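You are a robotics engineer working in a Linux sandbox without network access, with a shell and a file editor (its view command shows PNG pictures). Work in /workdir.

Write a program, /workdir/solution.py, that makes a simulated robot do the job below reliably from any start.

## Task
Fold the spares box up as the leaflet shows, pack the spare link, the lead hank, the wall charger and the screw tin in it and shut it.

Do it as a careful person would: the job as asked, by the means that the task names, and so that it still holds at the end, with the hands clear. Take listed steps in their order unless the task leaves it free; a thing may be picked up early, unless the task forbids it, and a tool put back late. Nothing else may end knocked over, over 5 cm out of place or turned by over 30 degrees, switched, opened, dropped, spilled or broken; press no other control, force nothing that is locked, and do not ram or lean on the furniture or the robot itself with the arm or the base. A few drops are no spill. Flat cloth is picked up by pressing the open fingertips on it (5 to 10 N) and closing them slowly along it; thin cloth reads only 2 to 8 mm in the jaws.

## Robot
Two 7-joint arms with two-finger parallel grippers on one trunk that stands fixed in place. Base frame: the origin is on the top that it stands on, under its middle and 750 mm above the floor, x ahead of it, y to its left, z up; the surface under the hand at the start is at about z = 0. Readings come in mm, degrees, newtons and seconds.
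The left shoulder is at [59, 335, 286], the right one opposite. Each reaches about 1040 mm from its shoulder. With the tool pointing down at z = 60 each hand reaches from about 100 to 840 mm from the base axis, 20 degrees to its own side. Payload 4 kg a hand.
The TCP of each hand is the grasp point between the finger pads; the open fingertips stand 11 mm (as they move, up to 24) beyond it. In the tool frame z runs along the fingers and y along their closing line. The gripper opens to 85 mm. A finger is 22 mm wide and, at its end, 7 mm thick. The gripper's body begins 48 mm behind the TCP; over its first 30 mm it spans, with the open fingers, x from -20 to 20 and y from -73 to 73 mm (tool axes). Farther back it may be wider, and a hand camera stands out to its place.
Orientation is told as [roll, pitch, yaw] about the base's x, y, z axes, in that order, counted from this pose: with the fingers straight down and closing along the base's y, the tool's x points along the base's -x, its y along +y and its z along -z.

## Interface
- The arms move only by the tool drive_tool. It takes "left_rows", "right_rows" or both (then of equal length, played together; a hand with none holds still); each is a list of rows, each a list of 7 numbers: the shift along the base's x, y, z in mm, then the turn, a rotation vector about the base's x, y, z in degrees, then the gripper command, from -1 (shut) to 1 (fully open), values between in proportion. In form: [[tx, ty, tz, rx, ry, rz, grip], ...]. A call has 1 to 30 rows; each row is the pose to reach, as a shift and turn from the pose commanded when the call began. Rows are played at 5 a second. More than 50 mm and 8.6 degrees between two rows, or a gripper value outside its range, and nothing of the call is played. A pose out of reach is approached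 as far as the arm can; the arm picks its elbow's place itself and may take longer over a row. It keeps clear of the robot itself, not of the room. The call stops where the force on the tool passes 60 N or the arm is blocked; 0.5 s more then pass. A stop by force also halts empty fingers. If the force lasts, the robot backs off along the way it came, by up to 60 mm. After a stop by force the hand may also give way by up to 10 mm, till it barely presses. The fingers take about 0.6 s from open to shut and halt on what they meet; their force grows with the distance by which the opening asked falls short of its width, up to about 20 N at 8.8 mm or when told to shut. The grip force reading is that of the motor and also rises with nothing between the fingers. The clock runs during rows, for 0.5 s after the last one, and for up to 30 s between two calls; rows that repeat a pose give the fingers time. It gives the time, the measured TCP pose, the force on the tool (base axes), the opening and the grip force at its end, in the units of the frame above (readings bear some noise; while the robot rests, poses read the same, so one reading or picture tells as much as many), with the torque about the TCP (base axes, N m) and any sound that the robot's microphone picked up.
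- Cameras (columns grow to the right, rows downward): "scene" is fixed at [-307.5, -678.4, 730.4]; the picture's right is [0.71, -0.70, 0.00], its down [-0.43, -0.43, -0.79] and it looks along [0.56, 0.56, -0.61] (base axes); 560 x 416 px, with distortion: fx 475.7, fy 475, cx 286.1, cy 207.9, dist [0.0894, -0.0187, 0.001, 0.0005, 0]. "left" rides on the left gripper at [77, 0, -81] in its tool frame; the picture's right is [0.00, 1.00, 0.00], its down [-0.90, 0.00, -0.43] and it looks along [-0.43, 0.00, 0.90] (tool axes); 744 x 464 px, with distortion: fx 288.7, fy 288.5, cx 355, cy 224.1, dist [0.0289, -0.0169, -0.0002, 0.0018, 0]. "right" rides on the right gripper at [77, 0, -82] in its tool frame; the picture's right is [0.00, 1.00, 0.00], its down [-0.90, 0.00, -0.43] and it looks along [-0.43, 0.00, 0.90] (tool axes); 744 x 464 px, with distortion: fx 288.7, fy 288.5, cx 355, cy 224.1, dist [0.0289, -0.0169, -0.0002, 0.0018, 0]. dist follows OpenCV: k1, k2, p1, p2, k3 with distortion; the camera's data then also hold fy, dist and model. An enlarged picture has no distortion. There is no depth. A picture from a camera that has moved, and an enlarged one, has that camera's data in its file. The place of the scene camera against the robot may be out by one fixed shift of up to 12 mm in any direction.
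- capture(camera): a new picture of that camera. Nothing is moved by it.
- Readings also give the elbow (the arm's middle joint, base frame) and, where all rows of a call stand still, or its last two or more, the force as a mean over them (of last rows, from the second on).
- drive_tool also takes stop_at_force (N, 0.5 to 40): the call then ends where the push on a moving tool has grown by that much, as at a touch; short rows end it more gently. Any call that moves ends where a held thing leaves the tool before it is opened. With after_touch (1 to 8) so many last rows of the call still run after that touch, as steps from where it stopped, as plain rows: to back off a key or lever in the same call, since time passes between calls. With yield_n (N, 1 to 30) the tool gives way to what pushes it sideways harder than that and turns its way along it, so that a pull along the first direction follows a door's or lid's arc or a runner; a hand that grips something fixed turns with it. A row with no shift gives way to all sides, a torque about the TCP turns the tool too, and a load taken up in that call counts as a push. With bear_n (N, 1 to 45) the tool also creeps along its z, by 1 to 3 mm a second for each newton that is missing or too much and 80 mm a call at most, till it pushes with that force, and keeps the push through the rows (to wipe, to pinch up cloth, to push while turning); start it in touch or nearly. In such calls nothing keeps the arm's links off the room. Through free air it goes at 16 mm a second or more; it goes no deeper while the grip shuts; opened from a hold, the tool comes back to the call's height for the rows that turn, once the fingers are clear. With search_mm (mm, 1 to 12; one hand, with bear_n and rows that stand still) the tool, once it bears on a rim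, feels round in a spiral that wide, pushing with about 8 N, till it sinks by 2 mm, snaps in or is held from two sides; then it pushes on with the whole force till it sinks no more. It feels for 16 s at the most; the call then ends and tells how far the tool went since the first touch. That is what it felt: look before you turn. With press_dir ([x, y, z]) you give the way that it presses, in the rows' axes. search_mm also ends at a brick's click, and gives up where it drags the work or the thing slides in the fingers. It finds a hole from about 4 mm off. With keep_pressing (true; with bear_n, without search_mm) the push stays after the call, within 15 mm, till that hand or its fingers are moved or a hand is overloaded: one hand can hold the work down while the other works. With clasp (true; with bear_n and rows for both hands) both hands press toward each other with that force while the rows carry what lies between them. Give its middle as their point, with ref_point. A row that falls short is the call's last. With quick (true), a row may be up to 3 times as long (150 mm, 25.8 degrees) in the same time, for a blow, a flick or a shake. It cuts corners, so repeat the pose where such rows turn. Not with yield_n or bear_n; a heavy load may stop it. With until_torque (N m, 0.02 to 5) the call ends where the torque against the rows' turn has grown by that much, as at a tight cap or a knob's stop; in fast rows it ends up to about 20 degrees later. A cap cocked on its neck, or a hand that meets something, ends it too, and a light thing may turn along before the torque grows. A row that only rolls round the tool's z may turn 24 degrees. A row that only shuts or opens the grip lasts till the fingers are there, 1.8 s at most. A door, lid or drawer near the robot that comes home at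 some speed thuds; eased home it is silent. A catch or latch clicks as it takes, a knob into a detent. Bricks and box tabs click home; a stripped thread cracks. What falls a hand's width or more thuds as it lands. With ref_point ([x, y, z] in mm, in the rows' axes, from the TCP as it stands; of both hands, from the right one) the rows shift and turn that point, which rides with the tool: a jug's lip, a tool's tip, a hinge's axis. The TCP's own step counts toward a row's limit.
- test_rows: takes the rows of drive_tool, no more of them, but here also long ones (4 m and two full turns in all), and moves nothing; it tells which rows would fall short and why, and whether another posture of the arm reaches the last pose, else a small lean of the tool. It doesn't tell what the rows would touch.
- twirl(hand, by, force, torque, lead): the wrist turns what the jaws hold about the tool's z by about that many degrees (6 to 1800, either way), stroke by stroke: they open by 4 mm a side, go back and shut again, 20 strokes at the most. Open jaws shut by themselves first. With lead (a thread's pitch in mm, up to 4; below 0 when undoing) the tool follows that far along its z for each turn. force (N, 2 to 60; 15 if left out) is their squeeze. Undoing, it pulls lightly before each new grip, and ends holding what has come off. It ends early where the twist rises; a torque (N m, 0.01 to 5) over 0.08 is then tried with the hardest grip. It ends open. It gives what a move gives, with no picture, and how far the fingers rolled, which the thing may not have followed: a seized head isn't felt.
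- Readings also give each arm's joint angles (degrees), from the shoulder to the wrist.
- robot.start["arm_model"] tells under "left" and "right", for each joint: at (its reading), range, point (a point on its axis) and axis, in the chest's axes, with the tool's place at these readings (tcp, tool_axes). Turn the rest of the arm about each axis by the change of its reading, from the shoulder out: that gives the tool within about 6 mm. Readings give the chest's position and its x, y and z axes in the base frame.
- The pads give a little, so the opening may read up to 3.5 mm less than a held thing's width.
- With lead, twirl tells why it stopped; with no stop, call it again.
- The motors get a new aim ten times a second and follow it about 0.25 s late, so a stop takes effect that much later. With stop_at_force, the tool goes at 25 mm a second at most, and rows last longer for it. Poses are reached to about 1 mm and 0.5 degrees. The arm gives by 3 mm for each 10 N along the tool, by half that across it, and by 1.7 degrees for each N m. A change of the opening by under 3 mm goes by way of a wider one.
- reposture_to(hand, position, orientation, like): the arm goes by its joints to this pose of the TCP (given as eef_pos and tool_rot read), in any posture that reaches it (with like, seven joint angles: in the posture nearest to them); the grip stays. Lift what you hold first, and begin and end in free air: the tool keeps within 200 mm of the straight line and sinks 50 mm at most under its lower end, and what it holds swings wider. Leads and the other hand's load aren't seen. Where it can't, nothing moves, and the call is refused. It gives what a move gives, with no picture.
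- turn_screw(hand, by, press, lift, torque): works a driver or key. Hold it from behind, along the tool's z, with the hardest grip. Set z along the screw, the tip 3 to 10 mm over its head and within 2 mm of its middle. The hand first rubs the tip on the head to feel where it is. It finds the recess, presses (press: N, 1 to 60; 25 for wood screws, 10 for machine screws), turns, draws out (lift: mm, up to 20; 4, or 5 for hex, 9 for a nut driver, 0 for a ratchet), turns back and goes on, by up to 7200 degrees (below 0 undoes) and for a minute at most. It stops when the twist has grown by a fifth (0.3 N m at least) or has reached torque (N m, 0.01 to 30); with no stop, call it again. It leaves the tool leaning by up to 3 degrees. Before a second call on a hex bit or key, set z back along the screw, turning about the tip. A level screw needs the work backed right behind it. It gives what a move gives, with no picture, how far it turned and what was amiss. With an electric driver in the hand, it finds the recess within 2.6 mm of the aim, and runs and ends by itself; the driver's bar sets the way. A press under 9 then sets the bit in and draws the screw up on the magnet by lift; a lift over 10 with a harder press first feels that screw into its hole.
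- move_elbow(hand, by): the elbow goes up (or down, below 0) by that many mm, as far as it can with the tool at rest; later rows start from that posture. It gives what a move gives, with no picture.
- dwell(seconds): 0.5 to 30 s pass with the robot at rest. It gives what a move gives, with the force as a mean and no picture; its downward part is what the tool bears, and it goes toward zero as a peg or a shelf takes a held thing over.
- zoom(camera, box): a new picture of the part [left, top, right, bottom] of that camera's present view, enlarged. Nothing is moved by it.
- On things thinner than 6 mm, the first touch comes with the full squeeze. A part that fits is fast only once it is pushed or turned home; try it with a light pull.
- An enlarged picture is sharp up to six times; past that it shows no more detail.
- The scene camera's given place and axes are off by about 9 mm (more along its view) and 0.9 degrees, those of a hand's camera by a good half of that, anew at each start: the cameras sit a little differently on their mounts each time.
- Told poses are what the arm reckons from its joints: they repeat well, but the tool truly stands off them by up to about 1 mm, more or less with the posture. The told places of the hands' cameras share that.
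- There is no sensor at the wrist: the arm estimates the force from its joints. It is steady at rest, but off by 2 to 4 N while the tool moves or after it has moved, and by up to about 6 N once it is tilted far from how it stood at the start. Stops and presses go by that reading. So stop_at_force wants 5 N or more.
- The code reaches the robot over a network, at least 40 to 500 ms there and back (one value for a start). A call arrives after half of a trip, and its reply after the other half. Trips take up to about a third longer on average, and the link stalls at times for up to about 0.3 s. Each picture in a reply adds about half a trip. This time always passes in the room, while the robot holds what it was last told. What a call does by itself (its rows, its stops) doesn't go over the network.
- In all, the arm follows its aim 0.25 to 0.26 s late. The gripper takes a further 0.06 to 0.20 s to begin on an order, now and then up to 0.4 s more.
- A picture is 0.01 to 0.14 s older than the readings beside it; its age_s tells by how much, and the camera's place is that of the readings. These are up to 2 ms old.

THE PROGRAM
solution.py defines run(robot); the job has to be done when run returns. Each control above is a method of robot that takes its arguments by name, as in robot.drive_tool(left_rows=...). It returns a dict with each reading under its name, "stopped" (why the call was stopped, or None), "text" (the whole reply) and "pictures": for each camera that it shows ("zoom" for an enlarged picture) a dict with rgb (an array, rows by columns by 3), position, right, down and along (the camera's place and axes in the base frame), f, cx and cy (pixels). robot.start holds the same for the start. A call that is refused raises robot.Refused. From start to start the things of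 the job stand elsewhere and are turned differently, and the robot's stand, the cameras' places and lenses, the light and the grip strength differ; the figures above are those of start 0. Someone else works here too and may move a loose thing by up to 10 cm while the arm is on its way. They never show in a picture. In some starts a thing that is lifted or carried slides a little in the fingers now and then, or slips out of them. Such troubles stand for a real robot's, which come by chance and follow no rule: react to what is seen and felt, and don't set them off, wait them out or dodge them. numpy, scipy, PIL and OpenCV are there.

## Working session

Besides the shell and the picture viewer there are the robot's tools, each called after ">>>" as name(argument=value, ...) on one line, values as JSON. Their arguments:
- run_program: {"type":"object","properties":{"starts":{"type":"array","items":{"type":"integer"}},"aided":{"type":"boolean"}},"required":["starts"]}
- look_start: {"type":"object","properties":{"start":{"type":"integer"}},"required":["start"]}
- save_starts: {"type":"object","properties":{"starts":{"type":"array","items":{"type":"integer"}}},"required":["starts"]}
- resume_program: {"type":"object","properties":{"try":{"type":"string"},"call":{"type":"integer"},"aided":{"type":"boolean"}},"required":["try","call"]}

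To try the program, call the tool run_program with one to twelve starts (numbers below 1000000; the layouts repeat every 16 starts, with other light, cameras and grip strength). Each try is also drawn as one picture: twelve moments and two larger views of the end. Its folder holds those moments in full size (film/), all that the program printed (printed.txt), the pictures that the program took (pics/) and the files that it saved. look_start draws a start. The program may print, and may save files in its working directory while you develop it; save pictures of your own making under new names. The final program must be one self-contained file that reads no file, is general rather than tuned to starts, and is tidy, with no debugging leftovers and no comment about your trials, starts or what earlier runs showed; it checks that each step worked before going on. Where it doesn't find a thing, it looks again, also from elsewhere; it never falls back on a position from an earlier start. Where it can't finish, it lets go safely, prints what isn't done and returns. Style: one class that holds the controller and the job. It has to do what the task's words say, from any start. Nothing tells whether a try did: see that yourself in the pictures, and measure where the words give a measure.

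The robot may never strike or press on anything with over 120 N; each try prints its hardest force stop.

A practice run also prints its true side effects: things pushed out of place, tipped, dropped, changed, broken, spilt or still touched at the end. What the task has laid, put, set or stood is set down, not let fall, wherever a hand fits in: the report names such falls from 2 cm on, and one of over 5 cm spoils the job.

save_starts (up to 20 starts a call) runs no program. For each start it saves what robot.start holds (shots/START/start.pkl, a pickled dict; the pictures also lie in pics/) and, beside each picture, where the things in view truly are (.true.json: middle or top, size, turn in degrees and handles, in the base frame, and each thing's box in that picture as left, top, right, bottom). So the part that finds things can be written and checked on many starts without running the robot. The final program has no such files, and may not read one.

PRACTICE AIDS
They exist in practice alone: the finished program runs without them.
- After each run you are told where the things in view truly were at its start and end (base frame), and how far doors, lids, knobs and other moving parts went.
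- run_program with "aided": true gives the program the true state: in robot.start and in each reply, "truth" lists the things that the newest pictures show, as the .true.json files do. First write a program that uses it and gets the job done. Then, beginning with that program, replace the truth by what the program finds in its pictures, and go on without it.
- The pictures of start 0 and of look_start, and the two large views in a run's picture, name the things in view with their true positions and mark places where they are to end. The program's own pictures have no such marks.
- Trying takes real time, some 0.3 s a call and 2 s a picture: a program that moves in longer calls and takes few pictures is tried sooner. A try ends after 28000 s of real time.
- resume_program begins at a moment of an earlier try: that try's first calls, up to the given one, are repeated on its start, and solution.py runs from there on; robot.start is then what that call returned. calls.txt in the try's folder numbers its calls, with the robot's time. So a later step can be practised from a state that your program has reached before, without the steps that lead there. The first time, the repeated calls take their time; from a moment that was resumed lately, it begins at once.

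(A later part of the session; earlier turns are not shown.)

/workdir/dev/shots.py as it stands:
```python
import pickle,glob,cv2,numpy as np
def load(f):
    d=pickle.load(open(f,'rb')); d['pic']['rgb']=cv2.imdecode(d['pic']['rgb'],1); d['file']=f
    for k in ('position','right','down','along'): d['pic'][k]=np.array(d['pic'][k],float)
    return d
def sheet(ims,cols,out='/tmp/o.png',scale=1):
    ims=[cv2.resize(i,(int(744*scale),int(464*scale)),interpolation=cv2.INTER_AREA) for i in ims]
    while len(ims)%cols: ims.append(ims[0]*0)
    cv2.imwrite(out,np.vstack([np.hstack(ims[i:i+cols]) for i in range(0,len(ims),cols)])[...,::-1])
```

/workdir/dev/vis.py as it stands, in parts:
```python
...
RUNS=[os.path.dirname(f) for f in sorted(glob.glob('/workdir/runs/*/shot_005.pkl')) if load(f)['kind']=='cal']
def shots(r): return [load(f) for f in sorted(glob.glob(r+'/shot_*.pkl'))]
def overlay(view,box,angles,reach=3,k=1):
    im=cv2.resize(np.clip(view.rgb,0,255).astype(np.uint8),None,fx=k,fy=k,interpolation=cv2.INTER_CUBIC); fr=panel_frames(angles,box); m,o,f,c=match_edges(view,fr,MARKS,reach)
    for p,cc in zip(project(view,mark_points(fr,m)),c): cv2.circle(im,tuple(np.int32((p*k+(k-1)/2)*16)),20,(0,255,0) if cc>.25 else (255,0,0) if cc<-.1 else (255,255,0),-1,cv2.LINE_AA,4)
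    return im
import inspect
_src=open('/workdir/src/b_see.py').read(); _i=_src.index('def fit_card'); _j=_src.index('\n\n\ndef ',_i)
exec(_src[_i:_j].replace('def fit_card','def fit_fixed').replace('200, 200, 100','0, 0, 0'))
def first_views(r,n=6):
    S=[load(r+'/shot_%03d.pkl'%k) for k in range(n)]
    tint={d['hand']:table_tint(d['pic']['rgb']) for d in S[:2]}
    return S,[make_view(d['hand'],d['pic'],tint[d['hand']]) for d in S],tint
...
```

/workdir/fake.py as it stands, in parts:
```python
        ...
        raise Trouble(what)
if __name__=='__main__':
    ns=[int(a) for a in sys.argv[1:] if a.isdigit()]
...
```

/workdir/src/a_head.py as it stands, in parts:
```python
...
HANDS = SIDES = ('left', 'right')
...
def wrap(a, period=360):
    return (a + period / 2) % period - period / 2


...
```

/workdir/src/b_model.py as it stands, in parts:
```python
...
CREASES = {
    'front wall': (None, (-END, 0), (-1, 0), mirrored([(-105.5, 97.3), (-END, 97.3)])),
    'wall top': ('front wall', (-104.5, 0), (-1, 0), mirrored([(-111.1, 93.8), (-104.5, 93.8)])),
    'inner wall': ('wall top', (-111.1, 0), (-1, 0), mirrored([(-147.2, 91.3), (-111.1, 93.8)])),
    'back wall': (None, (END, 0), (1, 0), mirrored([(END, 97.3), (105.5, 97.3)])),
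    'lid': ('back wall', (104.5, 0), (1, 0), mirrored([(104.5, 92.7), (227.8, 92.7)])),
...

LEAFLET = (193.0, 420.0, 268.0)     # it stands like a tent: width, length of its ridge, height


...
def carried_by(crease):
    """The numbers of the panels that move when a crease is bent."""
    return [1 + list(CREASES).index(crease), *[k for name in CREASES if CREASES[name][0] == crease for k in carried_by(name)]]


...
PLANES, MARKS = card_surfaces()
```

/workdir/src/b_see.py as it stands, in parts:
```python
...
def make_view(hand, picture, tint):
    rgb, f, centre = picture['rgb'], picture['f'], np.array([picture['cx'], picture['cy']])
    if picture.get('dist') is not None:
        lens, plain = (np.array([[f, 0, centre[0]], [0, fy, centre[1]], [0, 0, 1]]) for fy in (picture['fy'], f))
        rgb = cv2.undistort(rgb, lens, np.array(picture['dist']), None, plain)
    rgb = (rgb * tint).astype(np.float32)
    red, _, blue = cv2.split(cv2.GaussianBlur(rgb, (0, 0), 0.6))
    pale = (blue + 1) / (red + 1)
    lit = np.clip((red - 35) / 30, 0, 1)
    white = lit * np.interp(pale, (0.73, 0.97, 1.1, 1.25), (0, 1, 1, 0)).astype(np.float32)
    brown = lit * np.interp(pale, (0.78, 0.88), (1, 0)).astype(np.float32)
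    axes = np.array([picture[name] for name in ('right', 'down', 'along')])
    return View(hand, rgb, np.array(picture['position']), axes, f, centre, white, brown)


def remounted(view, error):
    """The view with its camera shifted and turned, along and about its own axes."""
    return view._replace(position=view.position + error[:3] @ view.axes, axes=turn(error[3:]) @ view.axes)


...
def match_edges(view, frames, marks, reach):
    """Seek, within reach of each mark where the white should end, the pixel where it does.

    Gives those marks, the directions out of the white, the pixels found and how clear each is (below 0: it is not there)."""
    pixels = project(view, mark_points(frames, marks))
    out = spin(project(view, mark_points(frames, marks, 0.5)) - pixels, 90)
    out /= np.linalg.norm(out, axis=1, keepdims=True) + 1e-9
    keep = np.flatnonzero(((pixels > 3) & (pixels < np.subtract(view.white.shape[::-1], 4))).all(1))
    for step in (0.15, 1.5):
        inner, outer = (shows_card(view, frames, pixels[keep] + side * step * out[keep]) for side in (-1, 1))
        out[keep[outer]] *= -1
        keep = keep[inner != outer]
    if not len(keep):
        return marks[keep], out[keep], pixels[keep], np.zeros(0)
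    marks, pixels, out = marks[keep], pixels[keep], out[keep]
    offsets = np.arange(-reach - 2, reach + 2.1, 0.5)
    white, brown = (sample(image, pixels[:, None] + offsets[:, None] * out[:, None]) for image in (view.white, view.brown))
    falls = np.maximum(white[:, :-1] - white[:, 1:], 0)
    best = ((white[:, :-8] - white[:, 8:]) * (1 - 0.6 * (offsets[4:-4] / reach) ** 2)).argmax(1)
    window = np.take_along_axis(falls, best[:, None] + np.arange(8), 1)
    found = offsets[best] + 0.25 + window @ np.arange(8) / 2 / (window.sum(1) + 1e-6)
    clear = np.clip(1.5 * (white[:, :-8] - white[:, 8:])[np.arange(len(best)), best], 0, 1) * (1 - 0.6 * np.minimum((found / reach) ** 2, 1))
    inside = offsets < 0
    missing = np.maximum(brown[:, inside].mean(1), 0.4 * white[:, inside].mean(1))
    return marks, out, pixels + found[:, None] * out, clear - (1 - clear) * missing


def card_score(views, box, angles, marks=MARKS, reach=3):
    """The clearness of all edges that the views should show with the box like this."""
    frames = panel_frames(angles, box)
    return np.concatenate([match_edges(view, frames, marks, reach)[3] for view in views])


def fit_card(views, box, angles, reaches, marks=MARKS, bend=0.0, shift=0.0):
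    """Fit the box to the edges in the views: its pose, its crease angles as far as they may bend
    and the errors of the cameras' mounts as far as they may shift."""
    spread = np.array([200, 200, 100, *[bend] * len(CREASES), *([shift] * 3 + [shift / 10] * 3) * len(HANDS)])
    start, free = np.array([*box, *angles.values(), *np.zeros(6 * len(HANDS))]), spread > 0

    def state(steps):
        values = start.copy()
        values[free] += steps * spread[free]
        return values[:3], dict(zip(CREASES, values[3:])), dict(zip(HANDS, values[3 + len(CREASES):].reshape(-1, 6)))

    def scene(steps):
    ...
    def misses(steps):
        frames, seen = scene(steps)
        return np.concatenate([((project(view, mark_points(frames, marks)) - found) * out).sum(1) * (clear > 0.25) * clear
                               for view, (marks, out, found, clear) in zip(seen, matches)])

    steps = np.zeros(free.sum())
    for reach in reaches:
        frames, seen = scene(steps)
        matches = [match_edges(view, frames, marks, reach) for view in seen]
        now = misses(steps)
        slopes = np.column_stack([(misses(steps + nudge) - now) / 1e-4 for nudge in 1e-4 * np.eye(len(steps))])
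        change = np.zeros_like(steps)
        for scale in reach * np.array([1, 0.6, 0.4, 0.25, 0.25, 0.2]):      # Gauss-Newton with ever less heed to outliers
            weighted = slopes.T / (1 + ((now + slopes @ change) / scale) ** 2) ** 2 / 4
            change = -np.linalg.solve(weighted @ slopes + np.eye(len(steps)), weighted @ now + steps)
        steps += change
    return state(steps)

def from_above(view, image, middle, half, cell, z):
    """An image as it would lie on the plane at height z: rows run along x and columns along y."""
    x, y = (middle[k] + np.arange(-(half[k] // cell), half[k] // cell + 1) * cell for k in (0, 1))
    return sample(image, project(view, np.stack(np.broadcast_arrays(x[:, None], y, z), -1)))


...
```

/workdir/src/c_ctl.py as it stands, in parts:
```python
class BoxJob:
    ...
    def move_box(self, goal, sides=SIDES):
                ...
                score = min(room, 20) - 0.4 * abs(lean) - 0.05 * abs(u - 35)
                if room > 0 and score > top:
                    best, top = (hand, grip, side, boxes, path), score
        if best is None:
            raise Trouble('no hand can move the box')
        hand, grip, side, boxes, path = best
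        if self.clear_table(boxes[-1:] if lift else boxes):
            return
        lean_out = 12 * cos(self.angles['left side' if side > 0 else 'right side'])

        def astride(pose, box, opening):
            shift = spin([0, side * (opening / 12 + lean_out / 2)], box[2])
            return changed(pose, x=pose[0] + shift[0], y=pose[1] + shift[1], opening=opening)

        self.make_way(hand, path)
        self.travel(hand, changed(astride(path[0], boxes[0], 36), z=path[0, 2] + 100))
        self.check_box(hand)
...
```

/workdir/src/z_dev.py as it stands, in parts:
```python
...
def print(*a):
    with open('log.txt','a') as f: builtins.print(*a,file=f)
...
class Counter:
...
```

```bash
cd /workdir; cat > /tmp/t6.py <<'E'
exec(open('/workdir/dev/vis.py').read())
from collections import Counter
F,L,Sd=Counter(),Counter(),Counter(); mv=[]
for r in sorted(glob.glob('/workdir/runs/0[5-7]*')):
    last=None
    for f in sorted(glob.glob(r+'/shot_*.pkl')):
        d=pickle.load(open(f,'rb'))
        if d['kind']!='box' or d['hand']!='right': continue
        a={k:int(round(v/5)*5) for k,v in d['angles'].items()}
        F[tuple(a[k] for k in('front wall','wall top','inner wall'))]+=1
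        L[tuple(a[k] for k in('back wall','lid','lid flap','left lid wing','right lid wing'))]+=1
        for s in SIDES: Sd[tuple(a[s+k] for k in(' side',' front ear',' back ear'))]+=1
        if last is not None and d['unsure']: mv.append((*wrap(d['box']-last).round(),*d['unsure'],f[14:]))
        last=d['box']
print(sorted(F.items())); print(sorted(L.items())); print(sorted(Sd.items()))
print([tuple(map(str,m)) for m in mv if max(abs(m[0]),abs(m[1]),3*abs(m[2]))>12], len(mv))
E
python3 /tmp/t6.py
```

```text
[((0, 0, 0), 383), ((0, 0, 80), 84), ((0, 5, 75), 3), ((0, 5, 80), 19), ((0, 70, 10), 1), ((0, 75, 10), 1), ((0, 80, 10), 2), ((0, 100, 45), 3), ((30, 65, 0), 3), ((35, 85, -5), 1), ((35, 85, 0), 3), ((45, 0, 80), 4), ((50, 0, 80), 8), ((50, 5, 80), 9), ((50, 10, 75), 4), ((50, 10, 80), 8), ((50, 15, 80), 12), ((50, 20, 75), 1), ((55, 0, 80), 1), ((55, 5, 80), 7), ((90, 55, 120), 1), ((90, 80, 100), 27), ((90, 85, 90), 96), ((90, 85, 95), 50), ((90, 90, 85), 4), ((90, 90, 90), 124), ((90, 95, 85), 1)]
[((-85, 0, 0, 0, 0), 1), ((0, 0, 0, 0, 0), 587), ((0, 0, 0, 45, 0), 6), ((0, 0, 0, 45, 45), 7), ((0, 0, 0, 45, 50), 4), ((0, 0, 0, 60, 0), 1), ((0, 0, 0, 60, 60), 2), ((0, 0, 0, 65, 0), 1), ((0, 0, 0, 65, 60), 2), ((0, 0, 0, 75, 0), 2), ((0, 0, 0, 75, 70), 1), ((0, 0, 0, 75, 75), 2), ((0, 0, 0, 80, 0), 1), ((0, 0, 0, 80, 85), 1), ((0, 0, 0, 90, 0), 13), ((0, 0, 0, 90, 90), 13), ((0, 0, 0, 90, 95), 2), ((0, 0, 0, 95, 0), 1), ((0, 0, 0, 95, 90), 2), ((0, 0, 50, 65, 60), 1), ((0, 0, 55, 90, 90), 1), ((0, 0, 60, 80, 85), 1), ((0, 0, 60, 90, 90), 5), ((0, 0, 70, 60, 60), 5), ((0, 0, 70, 75, 70), 5), ((0, 0, 70, 80, 85), 7), ((0, 0, 70, 90, 90), 5), ((0, 0, 90, 45, 45), 28), ((0, 0, 90, 45, 50), 5), ((0, 0, 90, 60, 60), 5), ((0, 0, 90, 75, 75), 5), ((0, 0, 90, 90, 90), 43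), ((0, 0, 90, 90, 95), 5), ((0, 15, 90, 90, 90), 1), ((0, 25, 90, 90, 95), 4), ((0, 30, 90, 90, 90), 2), ((5, 0, 0, 0, 0), 5), ((5, 0, 90, 90, 90), 3), ((20, 0, 60, 90, 90), 2), ((20, 0, 70, 75, 70), 1), ((20, 0, 70, 80, 85), 1), ((20, 0, 90, 45, 45), 4), ((20, 0, 90, 45, 50), 1), ((20, 0, 90, 60, 60), 11), ((20, 0, 90, 90, 90), 3), ((20, 5, 70, 60, 60), 1), ((20, 5, 70, 90, 90), 1), ((20, 5, 90, 75, 75), 1), ((20, 5, 90, 90, 90), 2), ((25, 0, 90, 45, 45), 1), ((35, 0, 90, 45, 45), 9), ((35, 0, 90, 45, 50), 1), ((40, 0, 90, 45, 45), 7), ((40, 0, 90, 45, 50), 3), ((40, 15, 85, 60, 60), 1), ((45, 10, 90, 60, 60), 2), ((45, 15, 90, 60, 60), 1), ((50, 20, 70, 70, 70), 1), ((50, 20, 70, 80, 85), 1), ((50, 20, 90, 70, 75), 1), ((50, 25, 90, 60, 60), 1), ((50, 50, -5, 90, 90), 1), ((50, 50, 70, 10, 10), 1), ((50, 50, 90, 0, 0), 1), ((50, 50, 90, 90, 90), 3), ((50, 55, 90, 90, 90), 5), ((85, 70, 90, 85, 85), 1), ((90, 60, 90, 85, 85), 1), ((90, 70, 90, 85, 85), 2), ((90, 90, 90, 85, 85), 3)]
[((0, 0, 0), 221), ((45, 75, 90), 1), ((45, 80, 90), 5), ((65, 65, 90), 2), ((65, 75, 90), 3), ((65, 80, 90), 7), ((65, 85, 90), 17), ((70, 65, 90), 2), ((70, 70, 90), 24), ((70, 75, 90), 2), ((70, 80, 90), 12), ((70, 85, 85), 1), ((70, 85, 90), 151), ((75, 65, 90), 4), ((75, 70, 90), 47), ((75, 75, 90), 23), ((75, 80, 90), 4), ((75, 85, 90), 3), ((80, -40, 90), 6), ((80, -35, -35), 153), ((80, -35, 90), 66), ((80, -30, 90), 4), ((80, 65, 90), 1), ((80, 70, 90), 4), ((80, 75, 90), 6), ((80, 80, 90), 49), ((80, 85, 90), 72), ((85, -40, -40), 46), ((85, -35, -40), 4), ((85, -35, -35), 58), ((85, 65, 90), 1), ((85, 70, 90), 9), ((85, 75, 90), 6), ((85, 80, 90), 32), ((85, 85, 85), 2), ((85, 85, 90), 66), ((90, 90, 85), 4), ((90, 90, 90), 602)]
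[('19.0', '3.0', '-0.0', 'front wall', '061_start1/shot_039.pkl'), ('14.0', '0.0', '-1.0', 'front wall', '061_start5/shot_042.pkl'), ('13.0', '1.0', '-1.0', 'inner wall', '063_start12/shot_032.pkl'), ('-43.0', '-7.0', '-0.0', 'front wall', '065_start10/shot_049.pkl'), ('-86.0', '117.0', '77.0', 'front wall', '065_start3/shot_043.pkl'), ('-23.0', '-3.0', '-11.0', 'lid', '067_start0/shot_083.pkl'), ('9.0', '-12.0', '-17.0', 'lid', '067_start14/shot_089.pkl'), ('-9.0', '-13.0', '4.0', 'lid flap', '067_start4/shot_058.pkl'), ('-35.0', '2.0', '1.0', 'lid', '068_start6/shot_006.pkl'), ('-37.0', '3.0', '4.0', 'lid', '069_start6/shot_004.pkl'), ('19.0', '-36.0', '44.0', 'lid', '070_start6/shot_007.pkl'), ('8.0', '-150.0', '90.0', 'lid', '071_start6/shot_007.pkl')] 580
```

```bash
cd /workdir; python3 - <<'E'
s=open('/workdir/src/b_see.py').read()
s=s.replace('''def fit_card(views, box, angles, reaches, marks=MARKS, bend=0.0, shift=0.0):
    """Fit the box to the edges in the views: its pose, its crease angles as far as they may bend
    and the errors of the cameras' mounts as far as they may shift."""
    spread = np.array([200, 200, 100, *[bend]''','''def fit_card(views, box, angles, reaches, slip=100.0, bend=0.0, shift=0.0):
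    """Fit the box to the edges in the views: its pose, its crease angles and the errors of the
    cameras' mounts, as far as they may slip, bend and shift."""
    spread = np.array([*[slip] * 3, *[bend]''').replace("match_edges(view, frames, marks, reach) for view in seen","match_edges(view, frames, MARKS, reach) for view in seen")
s=s.replace('''def from_above(''','''def read_box(views, box, angles):
    """The box's pose and crease angles, found from a guess, and how well they fit. Panels that
    are not seen where the guess puts them are tried at all angles."""
    def refined(box, angles, reaches):
        box, angles, _ = fit_card(views, box, angles, reaches, bend=3)
        return card_score(views, box, angles).sum(), box, angles

    best = refined(fit_card(views, box, angles, (32, 24, 16, 10))[0], angles, (6, 4, 3))
    for _ in range(3):
        before = best[0]
        for names, choices in BENDS:
            score, box, angles = best
            marks = MARKS[np.isin(MARKS[:, 0], carried_by(names[0]))]
            clear = card_score(views, box, angles, marks)
            if len(clear) > 6 and clear.mean() < 0.6:
                guesses = [{**angles, **dict(zip(names, choice))} for choice in choices]
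                guess = max(guesses, key=lambda guess: card_score(views, box, guess, marks[::1 + len(marks) // 200], 5).sum())
                other = refined(box, guess, (8, 6, 4, 3))
                best = other if other[0] > score + 8 else best
        if best[0] == before:
            break
    _, box, angles = refined(*best[1:], (4, 3))
    return box, angles, card_score(views, box, angles).mean()


def from_above(''')
open('/workdir/src/b_see.py','w').write(s)
s=open('/workdir/src/b_model.py').read()
s=s.replace("\nLEAFLET = ",'''
# Creases that are sought together, and the angles at which they are tried.
BENDS = [(('front wall', 'wall top', 'inner wall'),
          [(a, *roll) for a in range(0, 101, 5) for roll in ((0, 0), (5, 40), (5, 80), (85, 0), (45, 85), (85, 92))]),
         (('back wall', 'lid'), list(itertools.product(range(0, 94, 3), range(0, 91, 9)))),
         *[([name], [[a] for a in range(-60 * ('ear' in name), 171, 5)])
           for name in CREASES if name.split()[-1] in ('side', 'ear', 'wing', 'flap')]]

LEAFLET = ''',1)
open('/workdir/src/b_model.py','w').write(s)
s=open('/workdir/dev/vis.py').read()
s=s[:s.index('import inspect')]+'''def fit_fixed(*a,**k): return fit_card(*a,slip=0,**k)
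'''+s[s.index('def first_views'):]
open('/workdir/dev/vis.py','w').write(s)
E
cat > dev/evalbox.py <<'E'
exec(open('/workdir/dev/vis.py').read())
cv2.setNumThreads(1)
SH=dict(zip(CREASES,'h1 h2 h3 BW lid flap SL eLF eLB WL SR eRF eRB WR'.split()))
def one(r):
    rng=np.random.default_rng(0); out=[]; S=shots(r); _,V,tint=first_views(r)
    e={h:fit_fixed([V[k]],S[0]['box'],flat,(16,12,8,5,3,3),shift=5)[2][h] for h,k in zip(HANDS,(2,4))}
    box,angles=S[0]['box'],flat; E=[]; T=[]; Q=[]
    for i,d in enumerate(S):
        if d['kind']!='box' or d['hand']!='right': continue
        W=[remounted(make_view(x['hand'],x['pic'],tint[x['hand']]),e[x['hand']]) for x in S[i-1:i+1]]
        if not d['unsure'] and np.abs(wrap(d['box']-box)).max()>5: box=d['box']+rng.normal(size=3)*[3,3,1.5]
        t=time.process_time(); b0,a0=box,angles; box,angles,q=read_box(W,box,angles); T.append(time.process_time()-t); Q.append(q)
        db=wrap(box-d['box']); da={SH[k]:'%.0f/%.0f'%(angles[k],d['angles'][k]) for k in CREASES if abs(angles[k]-d['angles'][k])>(6 if k in('back wall','lid','left side','right side','front wall') else 15)}
        bad=np.abs(db*[1,1,2]).max()>1.7
        if not bad: E.append(db)
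        if bad or da or q<.5:
            out.append(f'   {i} q{q:.2f} {db if bad else ""} {da} {d["unsure"] or ""}'.replace("'",""))
            cv2.imwrite(f'/tmp/bad/{r[14:]}_{i}.png',np.hstack([overlay(w,box,angles) for w in W])[...,::-1])
        if np.abs(db).max()>5 or any(abs(angles[k]-d['angles'][k])>25 for k in CREASES): box,angles=d['box'],dict(d['angles'])
    E=np.array(E); return '\n'.join([f'{r[14:]} n{len(T)} mean {E.mean(0).round(2)} sd {E.std(0).round(2)} q {np.min(Q):.2f}/{np.median(Q):.2f} t {np.mean(T):.1f}/{np.max(T):.1f}']+out)
if __name__=='__main__':
    import multiprocessing as mp
    os.system('rm -rf /tmp/bad; mkdir -p /tmp/bad'); np.set_printoptions(precision=2)
    R=[r for r in RUNS if any(a in r for a in sys.argv[1:])]
    with mp.Pool(2) as p:
        for o in p.imap(one,R): print(o,flush=True)
E
export OMP_NUM_THREADS=1 OPENBLAS_NUM_THREADS=1; time python3 dev/evalbox.py 074_
```

```text
074_start17 n17 mean [-0.23 -0.22 -0.02] sd [0.29 0.32 0.1 ] q 0.63/0.72 t 1.5/2.0
   46 q0.69  {h2: 5/93} {front wall}
074_start18 n25 mean [-0.21  0.09 -0.02] sd [0.32 0.22 0.13] q 0.36/0.62 t 1.0/2.3
   16 q0.36  {eRF: 105/-36, eRB: 170/-36} {right side}
   19 q0.41  {eRF: 104/-36} {right back ear}
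074_start21 n28 mean [-0.66 -0.33  0.16] sd [0.35 0.28 0.1 ] q 0.65/0.76 t 1.0/2.1
   49 q0.74  {h2: 5/88} {front wall}
074_start24 n28 mean [-0.45 -0.3   0.23] sd [0.26 0.28 0.15] q 0.67/0.78 t 0.8/2.5
   95 q0.79  {WL: 60/86, WR: 52/87} {lid}
074_start28 n27 mean [-0.57 -0.36 -0.03] sd [0.37 0.17 0.13] q 0.70/0.78 t 0.8/2.1
   97 q0.92 [-1.77 -0.74  0.08] {} {back wall}
074_start29 n30 mean [ 0.02 -0.33 -0.13] sd [0.35 0.21 0.11] q 0.64/0.77 t 0.9/2.0
   22 q0.74  {eRF: 94/-38} {right side}
   25 q0.72  {eRF: 94/-38} {right back ear}
   49 q0.75  {h3: 0/92} {front wall}
   101 q0.83  {WR: 52/87} {lid}
074_start30 n5 mean [ 0.05 -0.53  0.02] sd [0.09 0.26 0.01] q 0.75/0.79 t 0.6/0.8
074_start31 n26 mean [-0.31 -0.45  0.06] sd [0.36 0.33 0.09] q 0.68/0.85 t 0.6/1.8
   46 q0.79  {h2: 45/89} {front wall}
real	1m34.447s
user	2m54.893s
sys	0m0.759s
```

```bash
cd /tmp/bad; python3 -c "
import cv2,numpy as np
cv2.imwrite('/tmp/o.png',np.vstack([cv2.imread(f'074_start{n}.png') for n in ('17_46','18_16','29_22','24_95')]))"
```

```text
(no output)
```

View /tmp/o.png

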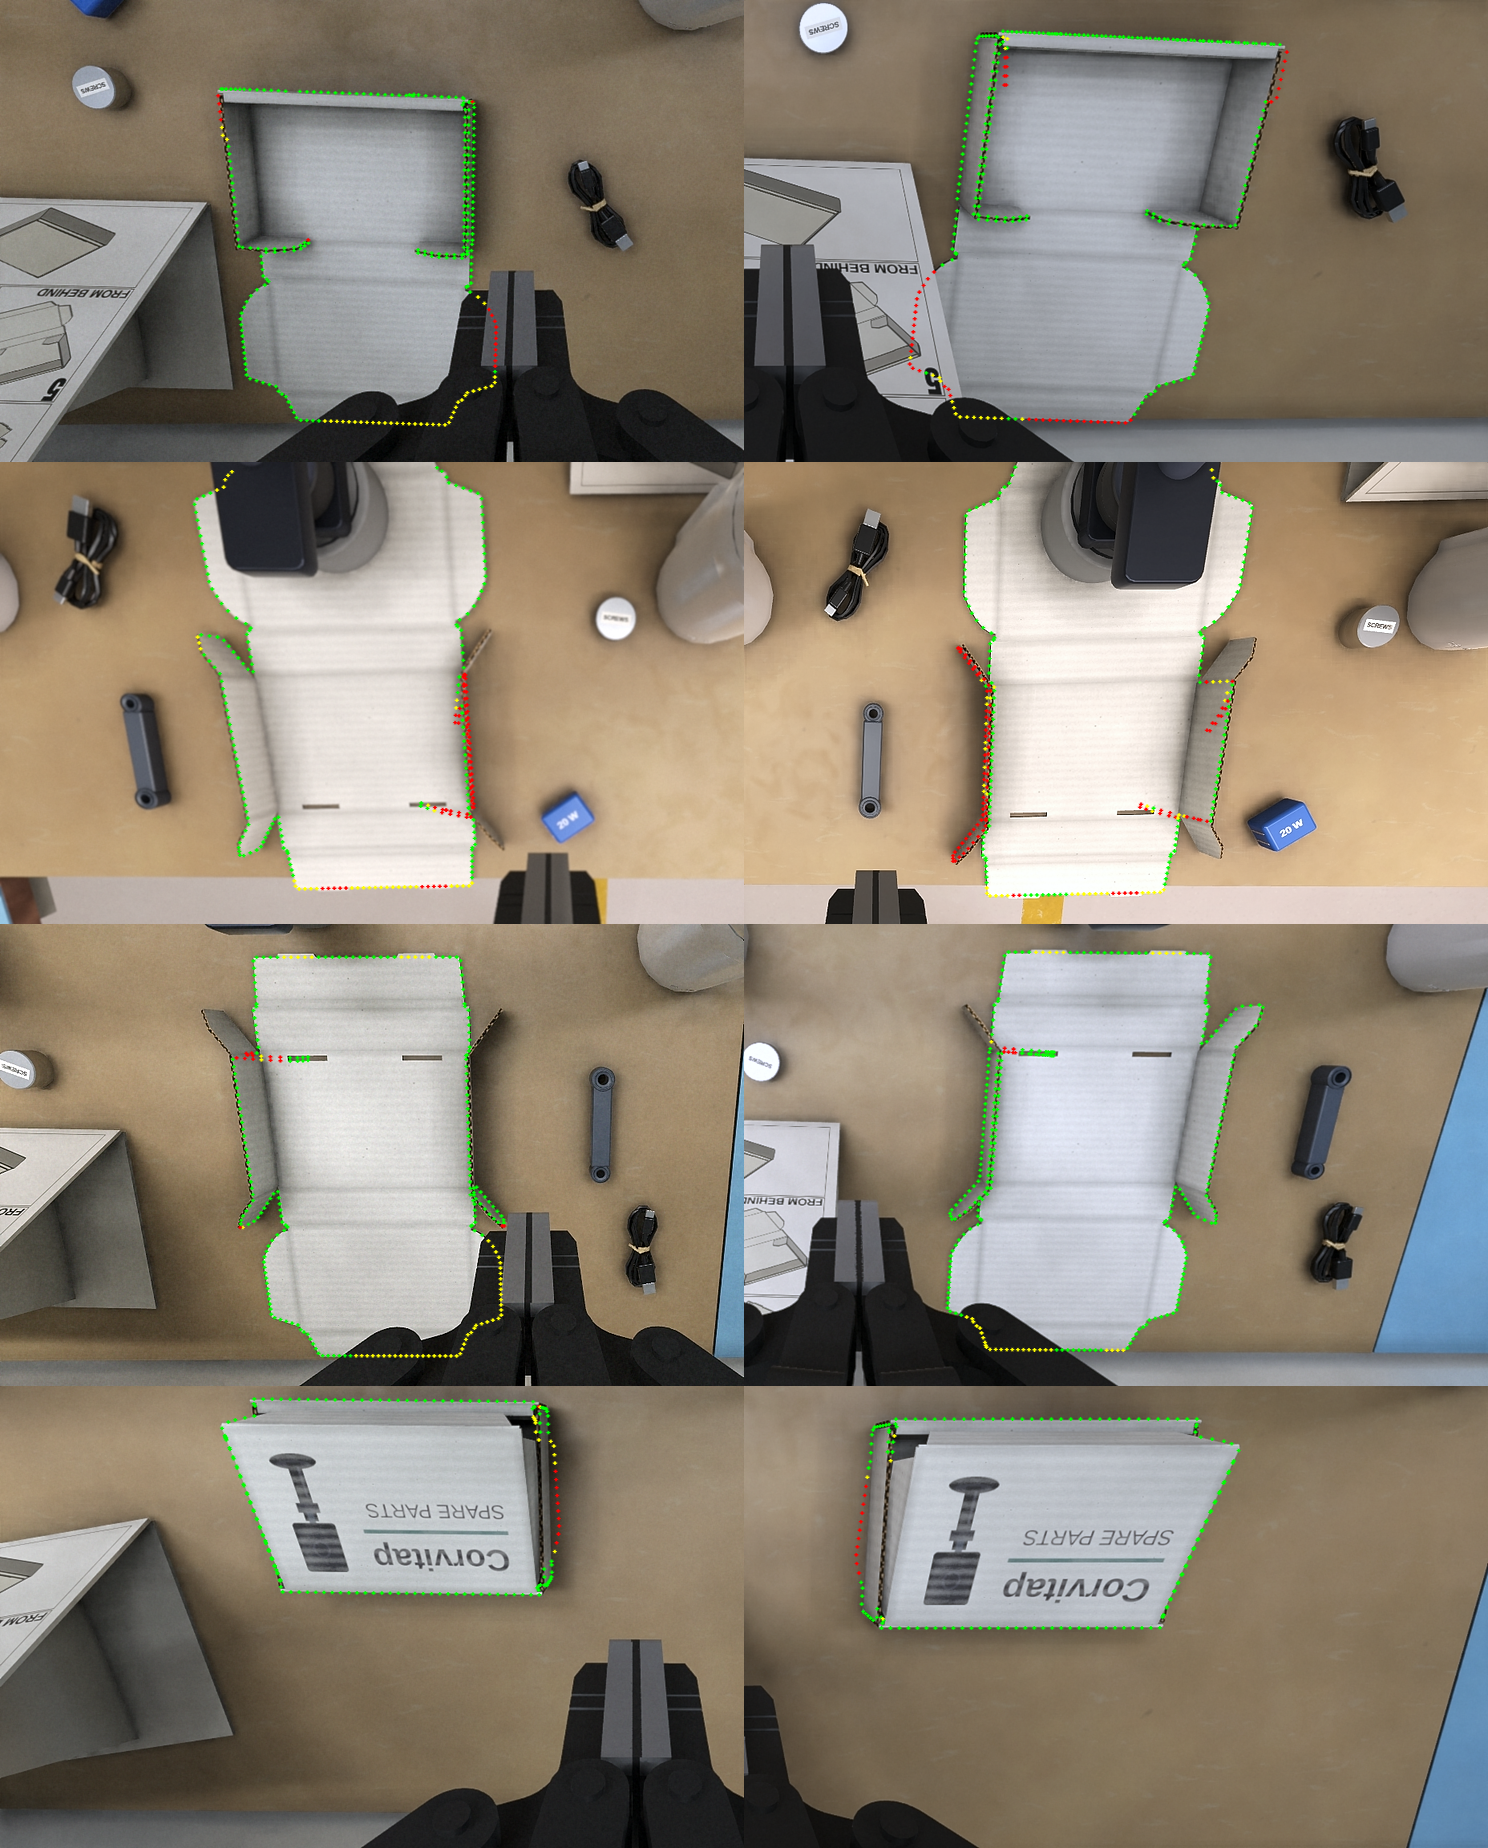

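```bash
cd /workdir; python3 - <<'E'
s=open('/workdir/src/b_see.py').read()
s=s.replace("np.interp(pale, (0.73, 0.97, 1.1, 1.25)","np.interp(pale, (0.72, 0.97, 1.1, 1.25)").replace("np.interp(pale, (0.78, 0.88), (1, 0))","np.interp(pale, (0.74, 0.81), (1, 0))")
s=s.replace("np.clip(1.5 * (white","np.clip(3 * (white").replace("[np.arange(len(best)), best], 0, 1)","[np.arange(len(best)), best] - 0.2, 0, 1)")
s=s.replace('''            marks = MARKS[np.isin(MARKS[:, 0], carried_by(names[0]))]
            clear = card_score(views, box, angles, marks)
            if len(clear) > 6 and clear.mean() < 0.6:''','''            clear = card_score(views, box, angles, MARKS[np.isin(MARKS[:, 0], carried_by(names[0]))])
            if len(clear) > 6 and clear.mean() < 0.65:''').replace("marks[::1 + len(marks) // 200], 5","MARKS[::3], 5")
open('/workdir/src/b_see.py','w').write(s)
E
export OMP_NUM_THREADS=1 OPENBLAS_NUM_THREADS=1; time python3 dev/evalbox.py 074_ 067_
```

```text
067_start0 n23 mean [-0.01 -0.32 -0.1 ] sd [0.24 0.31 0.11] q 0.69/0.80 t 2.0/4.6
   43 q0.69  {h1: 95/89, h2: 1/87, h3: 0/92} {front wall}
067_start1 n24 mean [-0.04  0.19 -0.07] sd [0.3  0.38 0.14] q 0.59/0.77 t 2.2/5.2
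067_start10 n28 mean [-0.73  0.16  0.02] sd [0.31 0.24 0.1 ] q 0.69/0.83 t 0.8/2.7
   49 q0.73  {h2: 4/90, h3: 39/89} {front wall}
067_start14 n25 mean [-0.44 -0.57  0.03] sd [0.34 0.35 0.1 ] q -0.19/0.83 t 1.0/3.4
   34 q0.74  {h3: 39/-0} {right front ear}
   46 q0.70  {h2: 5/87, h3: 40/92} {front wall}
   89 q-0.19 [-5.29  7.7  12.14] {BW: 93/51, lid: 91/50, flap: 69/-3} {lid}
067_start3 n23 mean [-0.52 -0.12  0.19] sd [0.37 0.46 0.12] q 0.55/0.77 t 1.2/2.9
   43 q0.65  {h2: 6/89, h3: 41/90} {front wall}
067_start4 n25 mean [-0.12 -0.02  0.14] sd [0.3  0.21 0.14] q 0.73/0.87 t 1.2/5.6
   58 q0.92  {flap: 36/52} {lid flap}
067_start6 n25 mean [-0.31 -0.54  0.05] sd [0.26 0.4  0.09] q 0.73/0.79 t 1.8/3.2
   49 q0.78  {h2: 5/87} {front wall}
074_start17 n17 mean [-0.21 -0.2  -0.03] sd [0.29 0.32 0.1 ] q 0.65/0.75 t 2.6/4.5
   46 q0.70  {h2: 5/93} {front wall}
074_start18 n25 mean [-0.26 -0.08  0.  ] sd [0.27 0.26 0.11] q 0.47/0.81 t 1.1/3.0
   16 q0.47  {eRF: 170/-36} {right side}
074_start21 n28 mean [-0.66 -0.38  0.17] sd [0.35 0.31 0.1 ] q 0.69/0.79 t 1.6/3.1
   49 q0.75  {h2: 5/88} {front wall}
074_start24 n28 mean [-0.45 -0.3   0.23] sd [0.27 0.25 0.15] q 0.72/0.82 t 1.6/3.2
074_start28 n27 mean [-0.58 -0.4  -0.04] sd [0.37 0.17 0.13] q 0.71/0.80 t 1.5/4.5
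   97 q0.94 [-1.81 -0.76  0.08] {} {back wall}
074_start29 n30 mean [ 0.06 -0.39 -0.12] sd [0.45 0.22 0.11] q 0.69/0.81 t 1.6/3.7
   22 q0.76  {eRF: 94/-38} {right side}
   101 q0.79  {lid: 92/71, WR: 105/87} {lid}
   104 q0.89  {WR: 105/87} {lid}
074_start30 n5 mean [ 0.07 -0.53  0.01] sd [0.1  0.27 0.01] q 0.78/0.86 t 0.8/1.5
074_start31 n26 mean [-0.31 -0.5   0.07] sd [0.37 0.34 0.1 ] q 0.63/0.90 t 1.0/4.7
   46 q0.63  {h1: 95/89, h2: 1/89, h3: 1/90} {front wall}
   86 q0.92  {lid: 7/1} {back wall}
real	4m39.080s
user	9m7.655s
sys	0m1.153s
```

```bash
cd /workdir; python3 - <<'E'
s=open('/workdir/src/b_see.py').read()
i=s.index('def read_box'); j=s.index('def from_above')
s=s[:i]+'''def read_box(views, box, guesses):
    """The box's pose, its crease angles and how well they fit, found from a rough pose and guesses of
    the angles. Panels that are not seen where the best guess puts them are tried at all angles."""
    def refined(box, angles, reaches=(8, 6, 4, 3)):
        box, angles, _ = fit_card(views, box, angles, reaches, bend=3)
        return card_score(views, box, angles).sum(), box, angles

    best = max((refined(fit_card(views, box, guess, (32, 24, 16, 10))[0], guess) for guess in guesses), key=lambda fit: fit[0])
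    for _ in range(3):
        before = best[0]
        for names, choices in BENDS:
            score, box, angles = best
            clear = card_score(views, box, angles, MARKS[np.isin(MARKS[:, 0], carried_by(names[0]))])
            if (clear < -0.1).sum() > 4 + 0.4 * (clear > 0.4).sum():
                tries = [{**angles, **dict(zip(names, choice))} for choice in choices]
                other = refined(box, max(tries, key=lambda bent: card_score(views, box, bent, MARKS[::3], 5).sum()))
                best = other if other[0] > score + 10 else best
        if best[0] == before:
            break
    _, box, angles = refined(*best[1:], (4, 3))
    return box, angles, card_score(views, box, angles).mean()


'''+s[j:]
open('/workdir/src/b_see.py','w').write(s)
s=open('/workdir/dev/evalbox.py').read()
s=s.replace("read_box(W,box,angles)","read_box(W,box,[angles]+[{**angles,**hope(u,angles)} for u in d['unsure']])")
s=s.replace("def one(r):",'''def hope(u,a):
    if u.endswith('side'): return {u:82,u.replace('side','front ear'):-37,u.replace('side','back ear'):-37}
    if u.endswith('ear'): return {u:86}
    if u=='front wall': return {k:90 for k in CREASES if k.split()[-1] in('side','ear') or k in('front wall','wall top','inner wall')}
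    if u=='back wall': return {u:22 if a[u]<12 else 38}
    if u=='lid': return {'back wall':90,'lid':90 if a['lid']+a['back wall']>140 else 72,'left lid wing':86,'right lid wing':86}
    return {u:{'inner wall':80,'lid flap':90}.get(u,46)}
def one(r):''')
open('/workdir/dev/evalbox.py','w').write(s)
E
export OMP_NUM_THREADS=1 OPENBLAS_NUM_THREADS=1; time python3 dev/evalbox.py 0
```

```text
065_start0 n12 mean [-0.   -0.38 -0.15] sd [0.2  0.15 0.1 ] q 0.70/0.78 t 0.2/0.4
065_start1 n13 mean [-0.13  0.   -0.12] sd [0.24 0.21 0.14] q 0.59/0.73 t 0.8/3.1
065_start10 n21 mean [-0.44  0.25  0.13] sd [0.28 0.18 0.11] q 0.29/0.84 t 0.6/4.2
   40 q0.89  {h1: 38/-0, h2: 85/101, h3: 92/44} {inner wall}
   49 q0.29 [31.45  2.08  0.38] {h1: 85/28, h2: 90/67, h3: 90/-2, eLF: 94/68, eLB: 41/89, SR: 145/76} {front wall}
   67 q0.88  {h2: 70/86} {front wall}
065_start3 n13 mean [-0.38  0.09  0.05] sd [0.28 0.28 0.14] q -0.72/0.66 t 0.7/3.1
   37 q0.67  {SL: 72/84} {left side}
   40 q0.59  {SL: 72/84, SR: 76/84} {right side}
   43 q-0.72 [ 152.62 -112.44  -85.32] {h1: 4/90, h2: 1/55, h3: 80/120, BW: 63/-87, lid: 90/0, SL: 155/88, SR: 77/88} {front wall}
065_start4 n11 mean [-0.32 -0.13  0.06] sd [0.15 0.12 0.16] q 0.74/0.85 t 0.3/0.5
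065_start6 n25 mean [-0.27 -0.64  0.1 ] sd [0.2  0.33 0.11] q 0.70/0.80 t 0.3/1.7
   40 q0.70  {SR: 70/81} {right side}
066_start0 n24 mean [-0.33 -0.31 -0.09] sd [0.26 0.26 0.12] q 0.72/0.80 t 0.3/1.2
   83 q0.85 [ 2.1  -0.81 -0.06] {BW: 57/51, lid: 46/53} {lid}
   86 q0.80 [ 2.09 -0.97  0.09] {BW: 57/51, lid: 48/55} {lid}
066_start1 n26 mean [ 0.17  0.14 -0.05] sd [0.31 0.35 0.12] q 0.59/0.80 t 0.7/3.3
066_start10 n20 mean [-0.44 -0.02  0.08] sd [0.25 0.29 0.08] q 0.69/0.78 t 0.7/2.7
   43 q0.81  {SL: 71/83} {left side}
   46 q0.80  {SL: 71/83} {right side}
066_start14 n25 mean [-0.32 -0.6  -0.02] sd [0.21 0.35 0.1 ] q 0.67/0.81 t 0.6/2.7
   31 q0.75  {h3: 39/-0} {right front ear}
   37 q0.78  {SL: 71/83} {left side}
   40 q0.67  {SL: 71/83, SR: 76/85} {right side}
   88 q0.81  {WR: 170/91} {lid}
066_start3 n20 mean [-0.53 -0.16  0.12] sd [0.34 0.37 0.11] q 0.59/0.74 t 0.6/2.8
   37 q0.69  {SL: 72/84} {left side}
   40 q0.64  {SL: 72/84, SR: 76/84} {right side}
066_start4 n20 mean [-0.34 -0.29  0.14] sd [0.3  0.21 0.16] q 0.65/0.84 t 0.5/1.9
   31 q0.72  {SR: 67/82} 
   34 q0.66  {SR: 67/82} {inner wall}
   37 q0.66  {SR: 67/82} {left side}
   40 q0.65  {SR: 67/82} {right side}
   43 q0.80  {SR: 71/82} 
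066_start6 n32 mean [-0.35 -0.55  0.12] sd [0.42 0.39 0.18] q 0.56/0.79 t 0.4/1.7
   37 q0.66  {SR: 67/81} 
   40 q0.62  {SR: 67/81} {inner wall}
   43 q0.66  {SR: 67/81} {left side}
   52 q0.56  {h1: 86/47, h2: 89/2} {front wall}
   107 q0.84  {BW: 56/50, lid: 46/52} {lid}
   110 q0.79 [ 2.28 -0.86  0.06] {BW: 57/50, lid: 47/54} {lid}
067_start0 n23 mean [-0.01 -0.33 -0.1 ] sd [0.24 0.3  0.11] q 0.75/0.80 t 0.3/1.4
067_start1 n24 mean [-0.01  0.21 -0.07] sd [0.31 0.36 0.14] q 0.57/0.78 t 0.8/2.8
   58 q0.80  {flap: -1/62} {lid flap}
067_start10 n28 mean [-0.69  0.14  0.01] sd [0.29 0.25 0.09] q 0.69/0.82 t 0.5/2.6
   43 q0.81  {SL: 71/81} {left side}
   46 q0.81  {SL: 70/81} {right side}
   64 q0.87 [-1.77  0.17  0.16] {} {lid flap}
067_start14 n25 mean [-0.44 -0.6   0.02] sd [0.37 0.35 0.1 ] q -0.27/0.82 t 0.7/5.7
   40 q0.82  {SL: 71/80} {left side}
   43 q0.74  {SL: 71/80, SR: 76/84} {right side}
   89 q-0.27 [-0.08  7.06 14.57] {h2: 45/87, BW: 91/51, lid: 73/50, flap: 70/-3, SL: 79/90} {lid}
067_start3 n23 mean [-0.51 -0.18  0.17] sd [0.34 0.4  0.13] q 0.55/0.78 t 0.6/2.5
   37 q0.66  {SL: 71/82} {left side}
   40 q0.66  {SL: 71/81} {right side}
   55 q0.79  {flap: -3/70} {lid flap}
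067_start4 n25 mean [-0.12 -0.04  0.14] sd [0.32 0.25 0.14] q 0.67/0.86 t 0.5/2.0
   31 q0.67  {SR: 67/82} 
   58 q0.92  {flap: 3/52} {lid flap}
   89 q0.87  {WL: 145/10} {lid}
067_start6 n25 mean [-0.28 -0.5   0.05] sd [0.36 0.48 0.08] q 0.72/0.79 t 0.3/1.6
074_start17 n17 mean [-0.26 -0.22 -0.02] sd [0.3  0.31 0.09] q 0.65/0.76 t 1.1/2.9
074_start18 n25 mean [-0.26 -0.07  0.  ] sd [0.27 0.25 0.11] q 0.49/0.81 t 0.3/0.7
   16 q0.49  {} {right side}
074_start21 n28 mean [-0.67 -0.38  0.17] sd [0.36 0.29 0.1 ] q 0.62/0.79 t 0.3/1.0
   34 q0.62  {SR: 67/83} 
074_start24 n28 mean [-0.47 -0.26  0.23] sd [0.27 0.25 0.15] q 0.72/0.82 t 0.3/0.7
074_start28 n27 mean [-0.53 -0.37 -0.04] sd [0.33 0.16 0.13] q 0.71/0.81 t 0.2/0.7
   94 q0.94 [-1.71 -0.77  0.15] {} {back wall}
   97 q0.94 [-1.87 -0.81  0.07] {} {back wall}
074_start29 n30 mean [-0.01 -0.42 -0.12] sd [0.34 0.21 0.11] q 0.69/0.82 t 0.2/0.7
074_start30 n5 mean [ 0.06 -0.53  0.01] sd [0.1  0.27 0.01] q 0.78/0.85 t 0.3/0.5
074_start31 n26 mean [-0.33 -0.45  0.06] sd [0.38 0.31 0.09] q 0.70/0.90 t 0.3/1.0
real	2m54.390s
user	5m23.402s
sys	0m1.756s
```

```bash
cd /tmp/bad; python3 -c "
import cv2,numpy as np
cv2.imwrite('/tmp/o.png',np.vstack([cv2.imread(f'{n}.png') for n in ('066_start6_52','066_start14_31','074_start28_97','067_start14_89')]))"
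```

```text
(no output)
```

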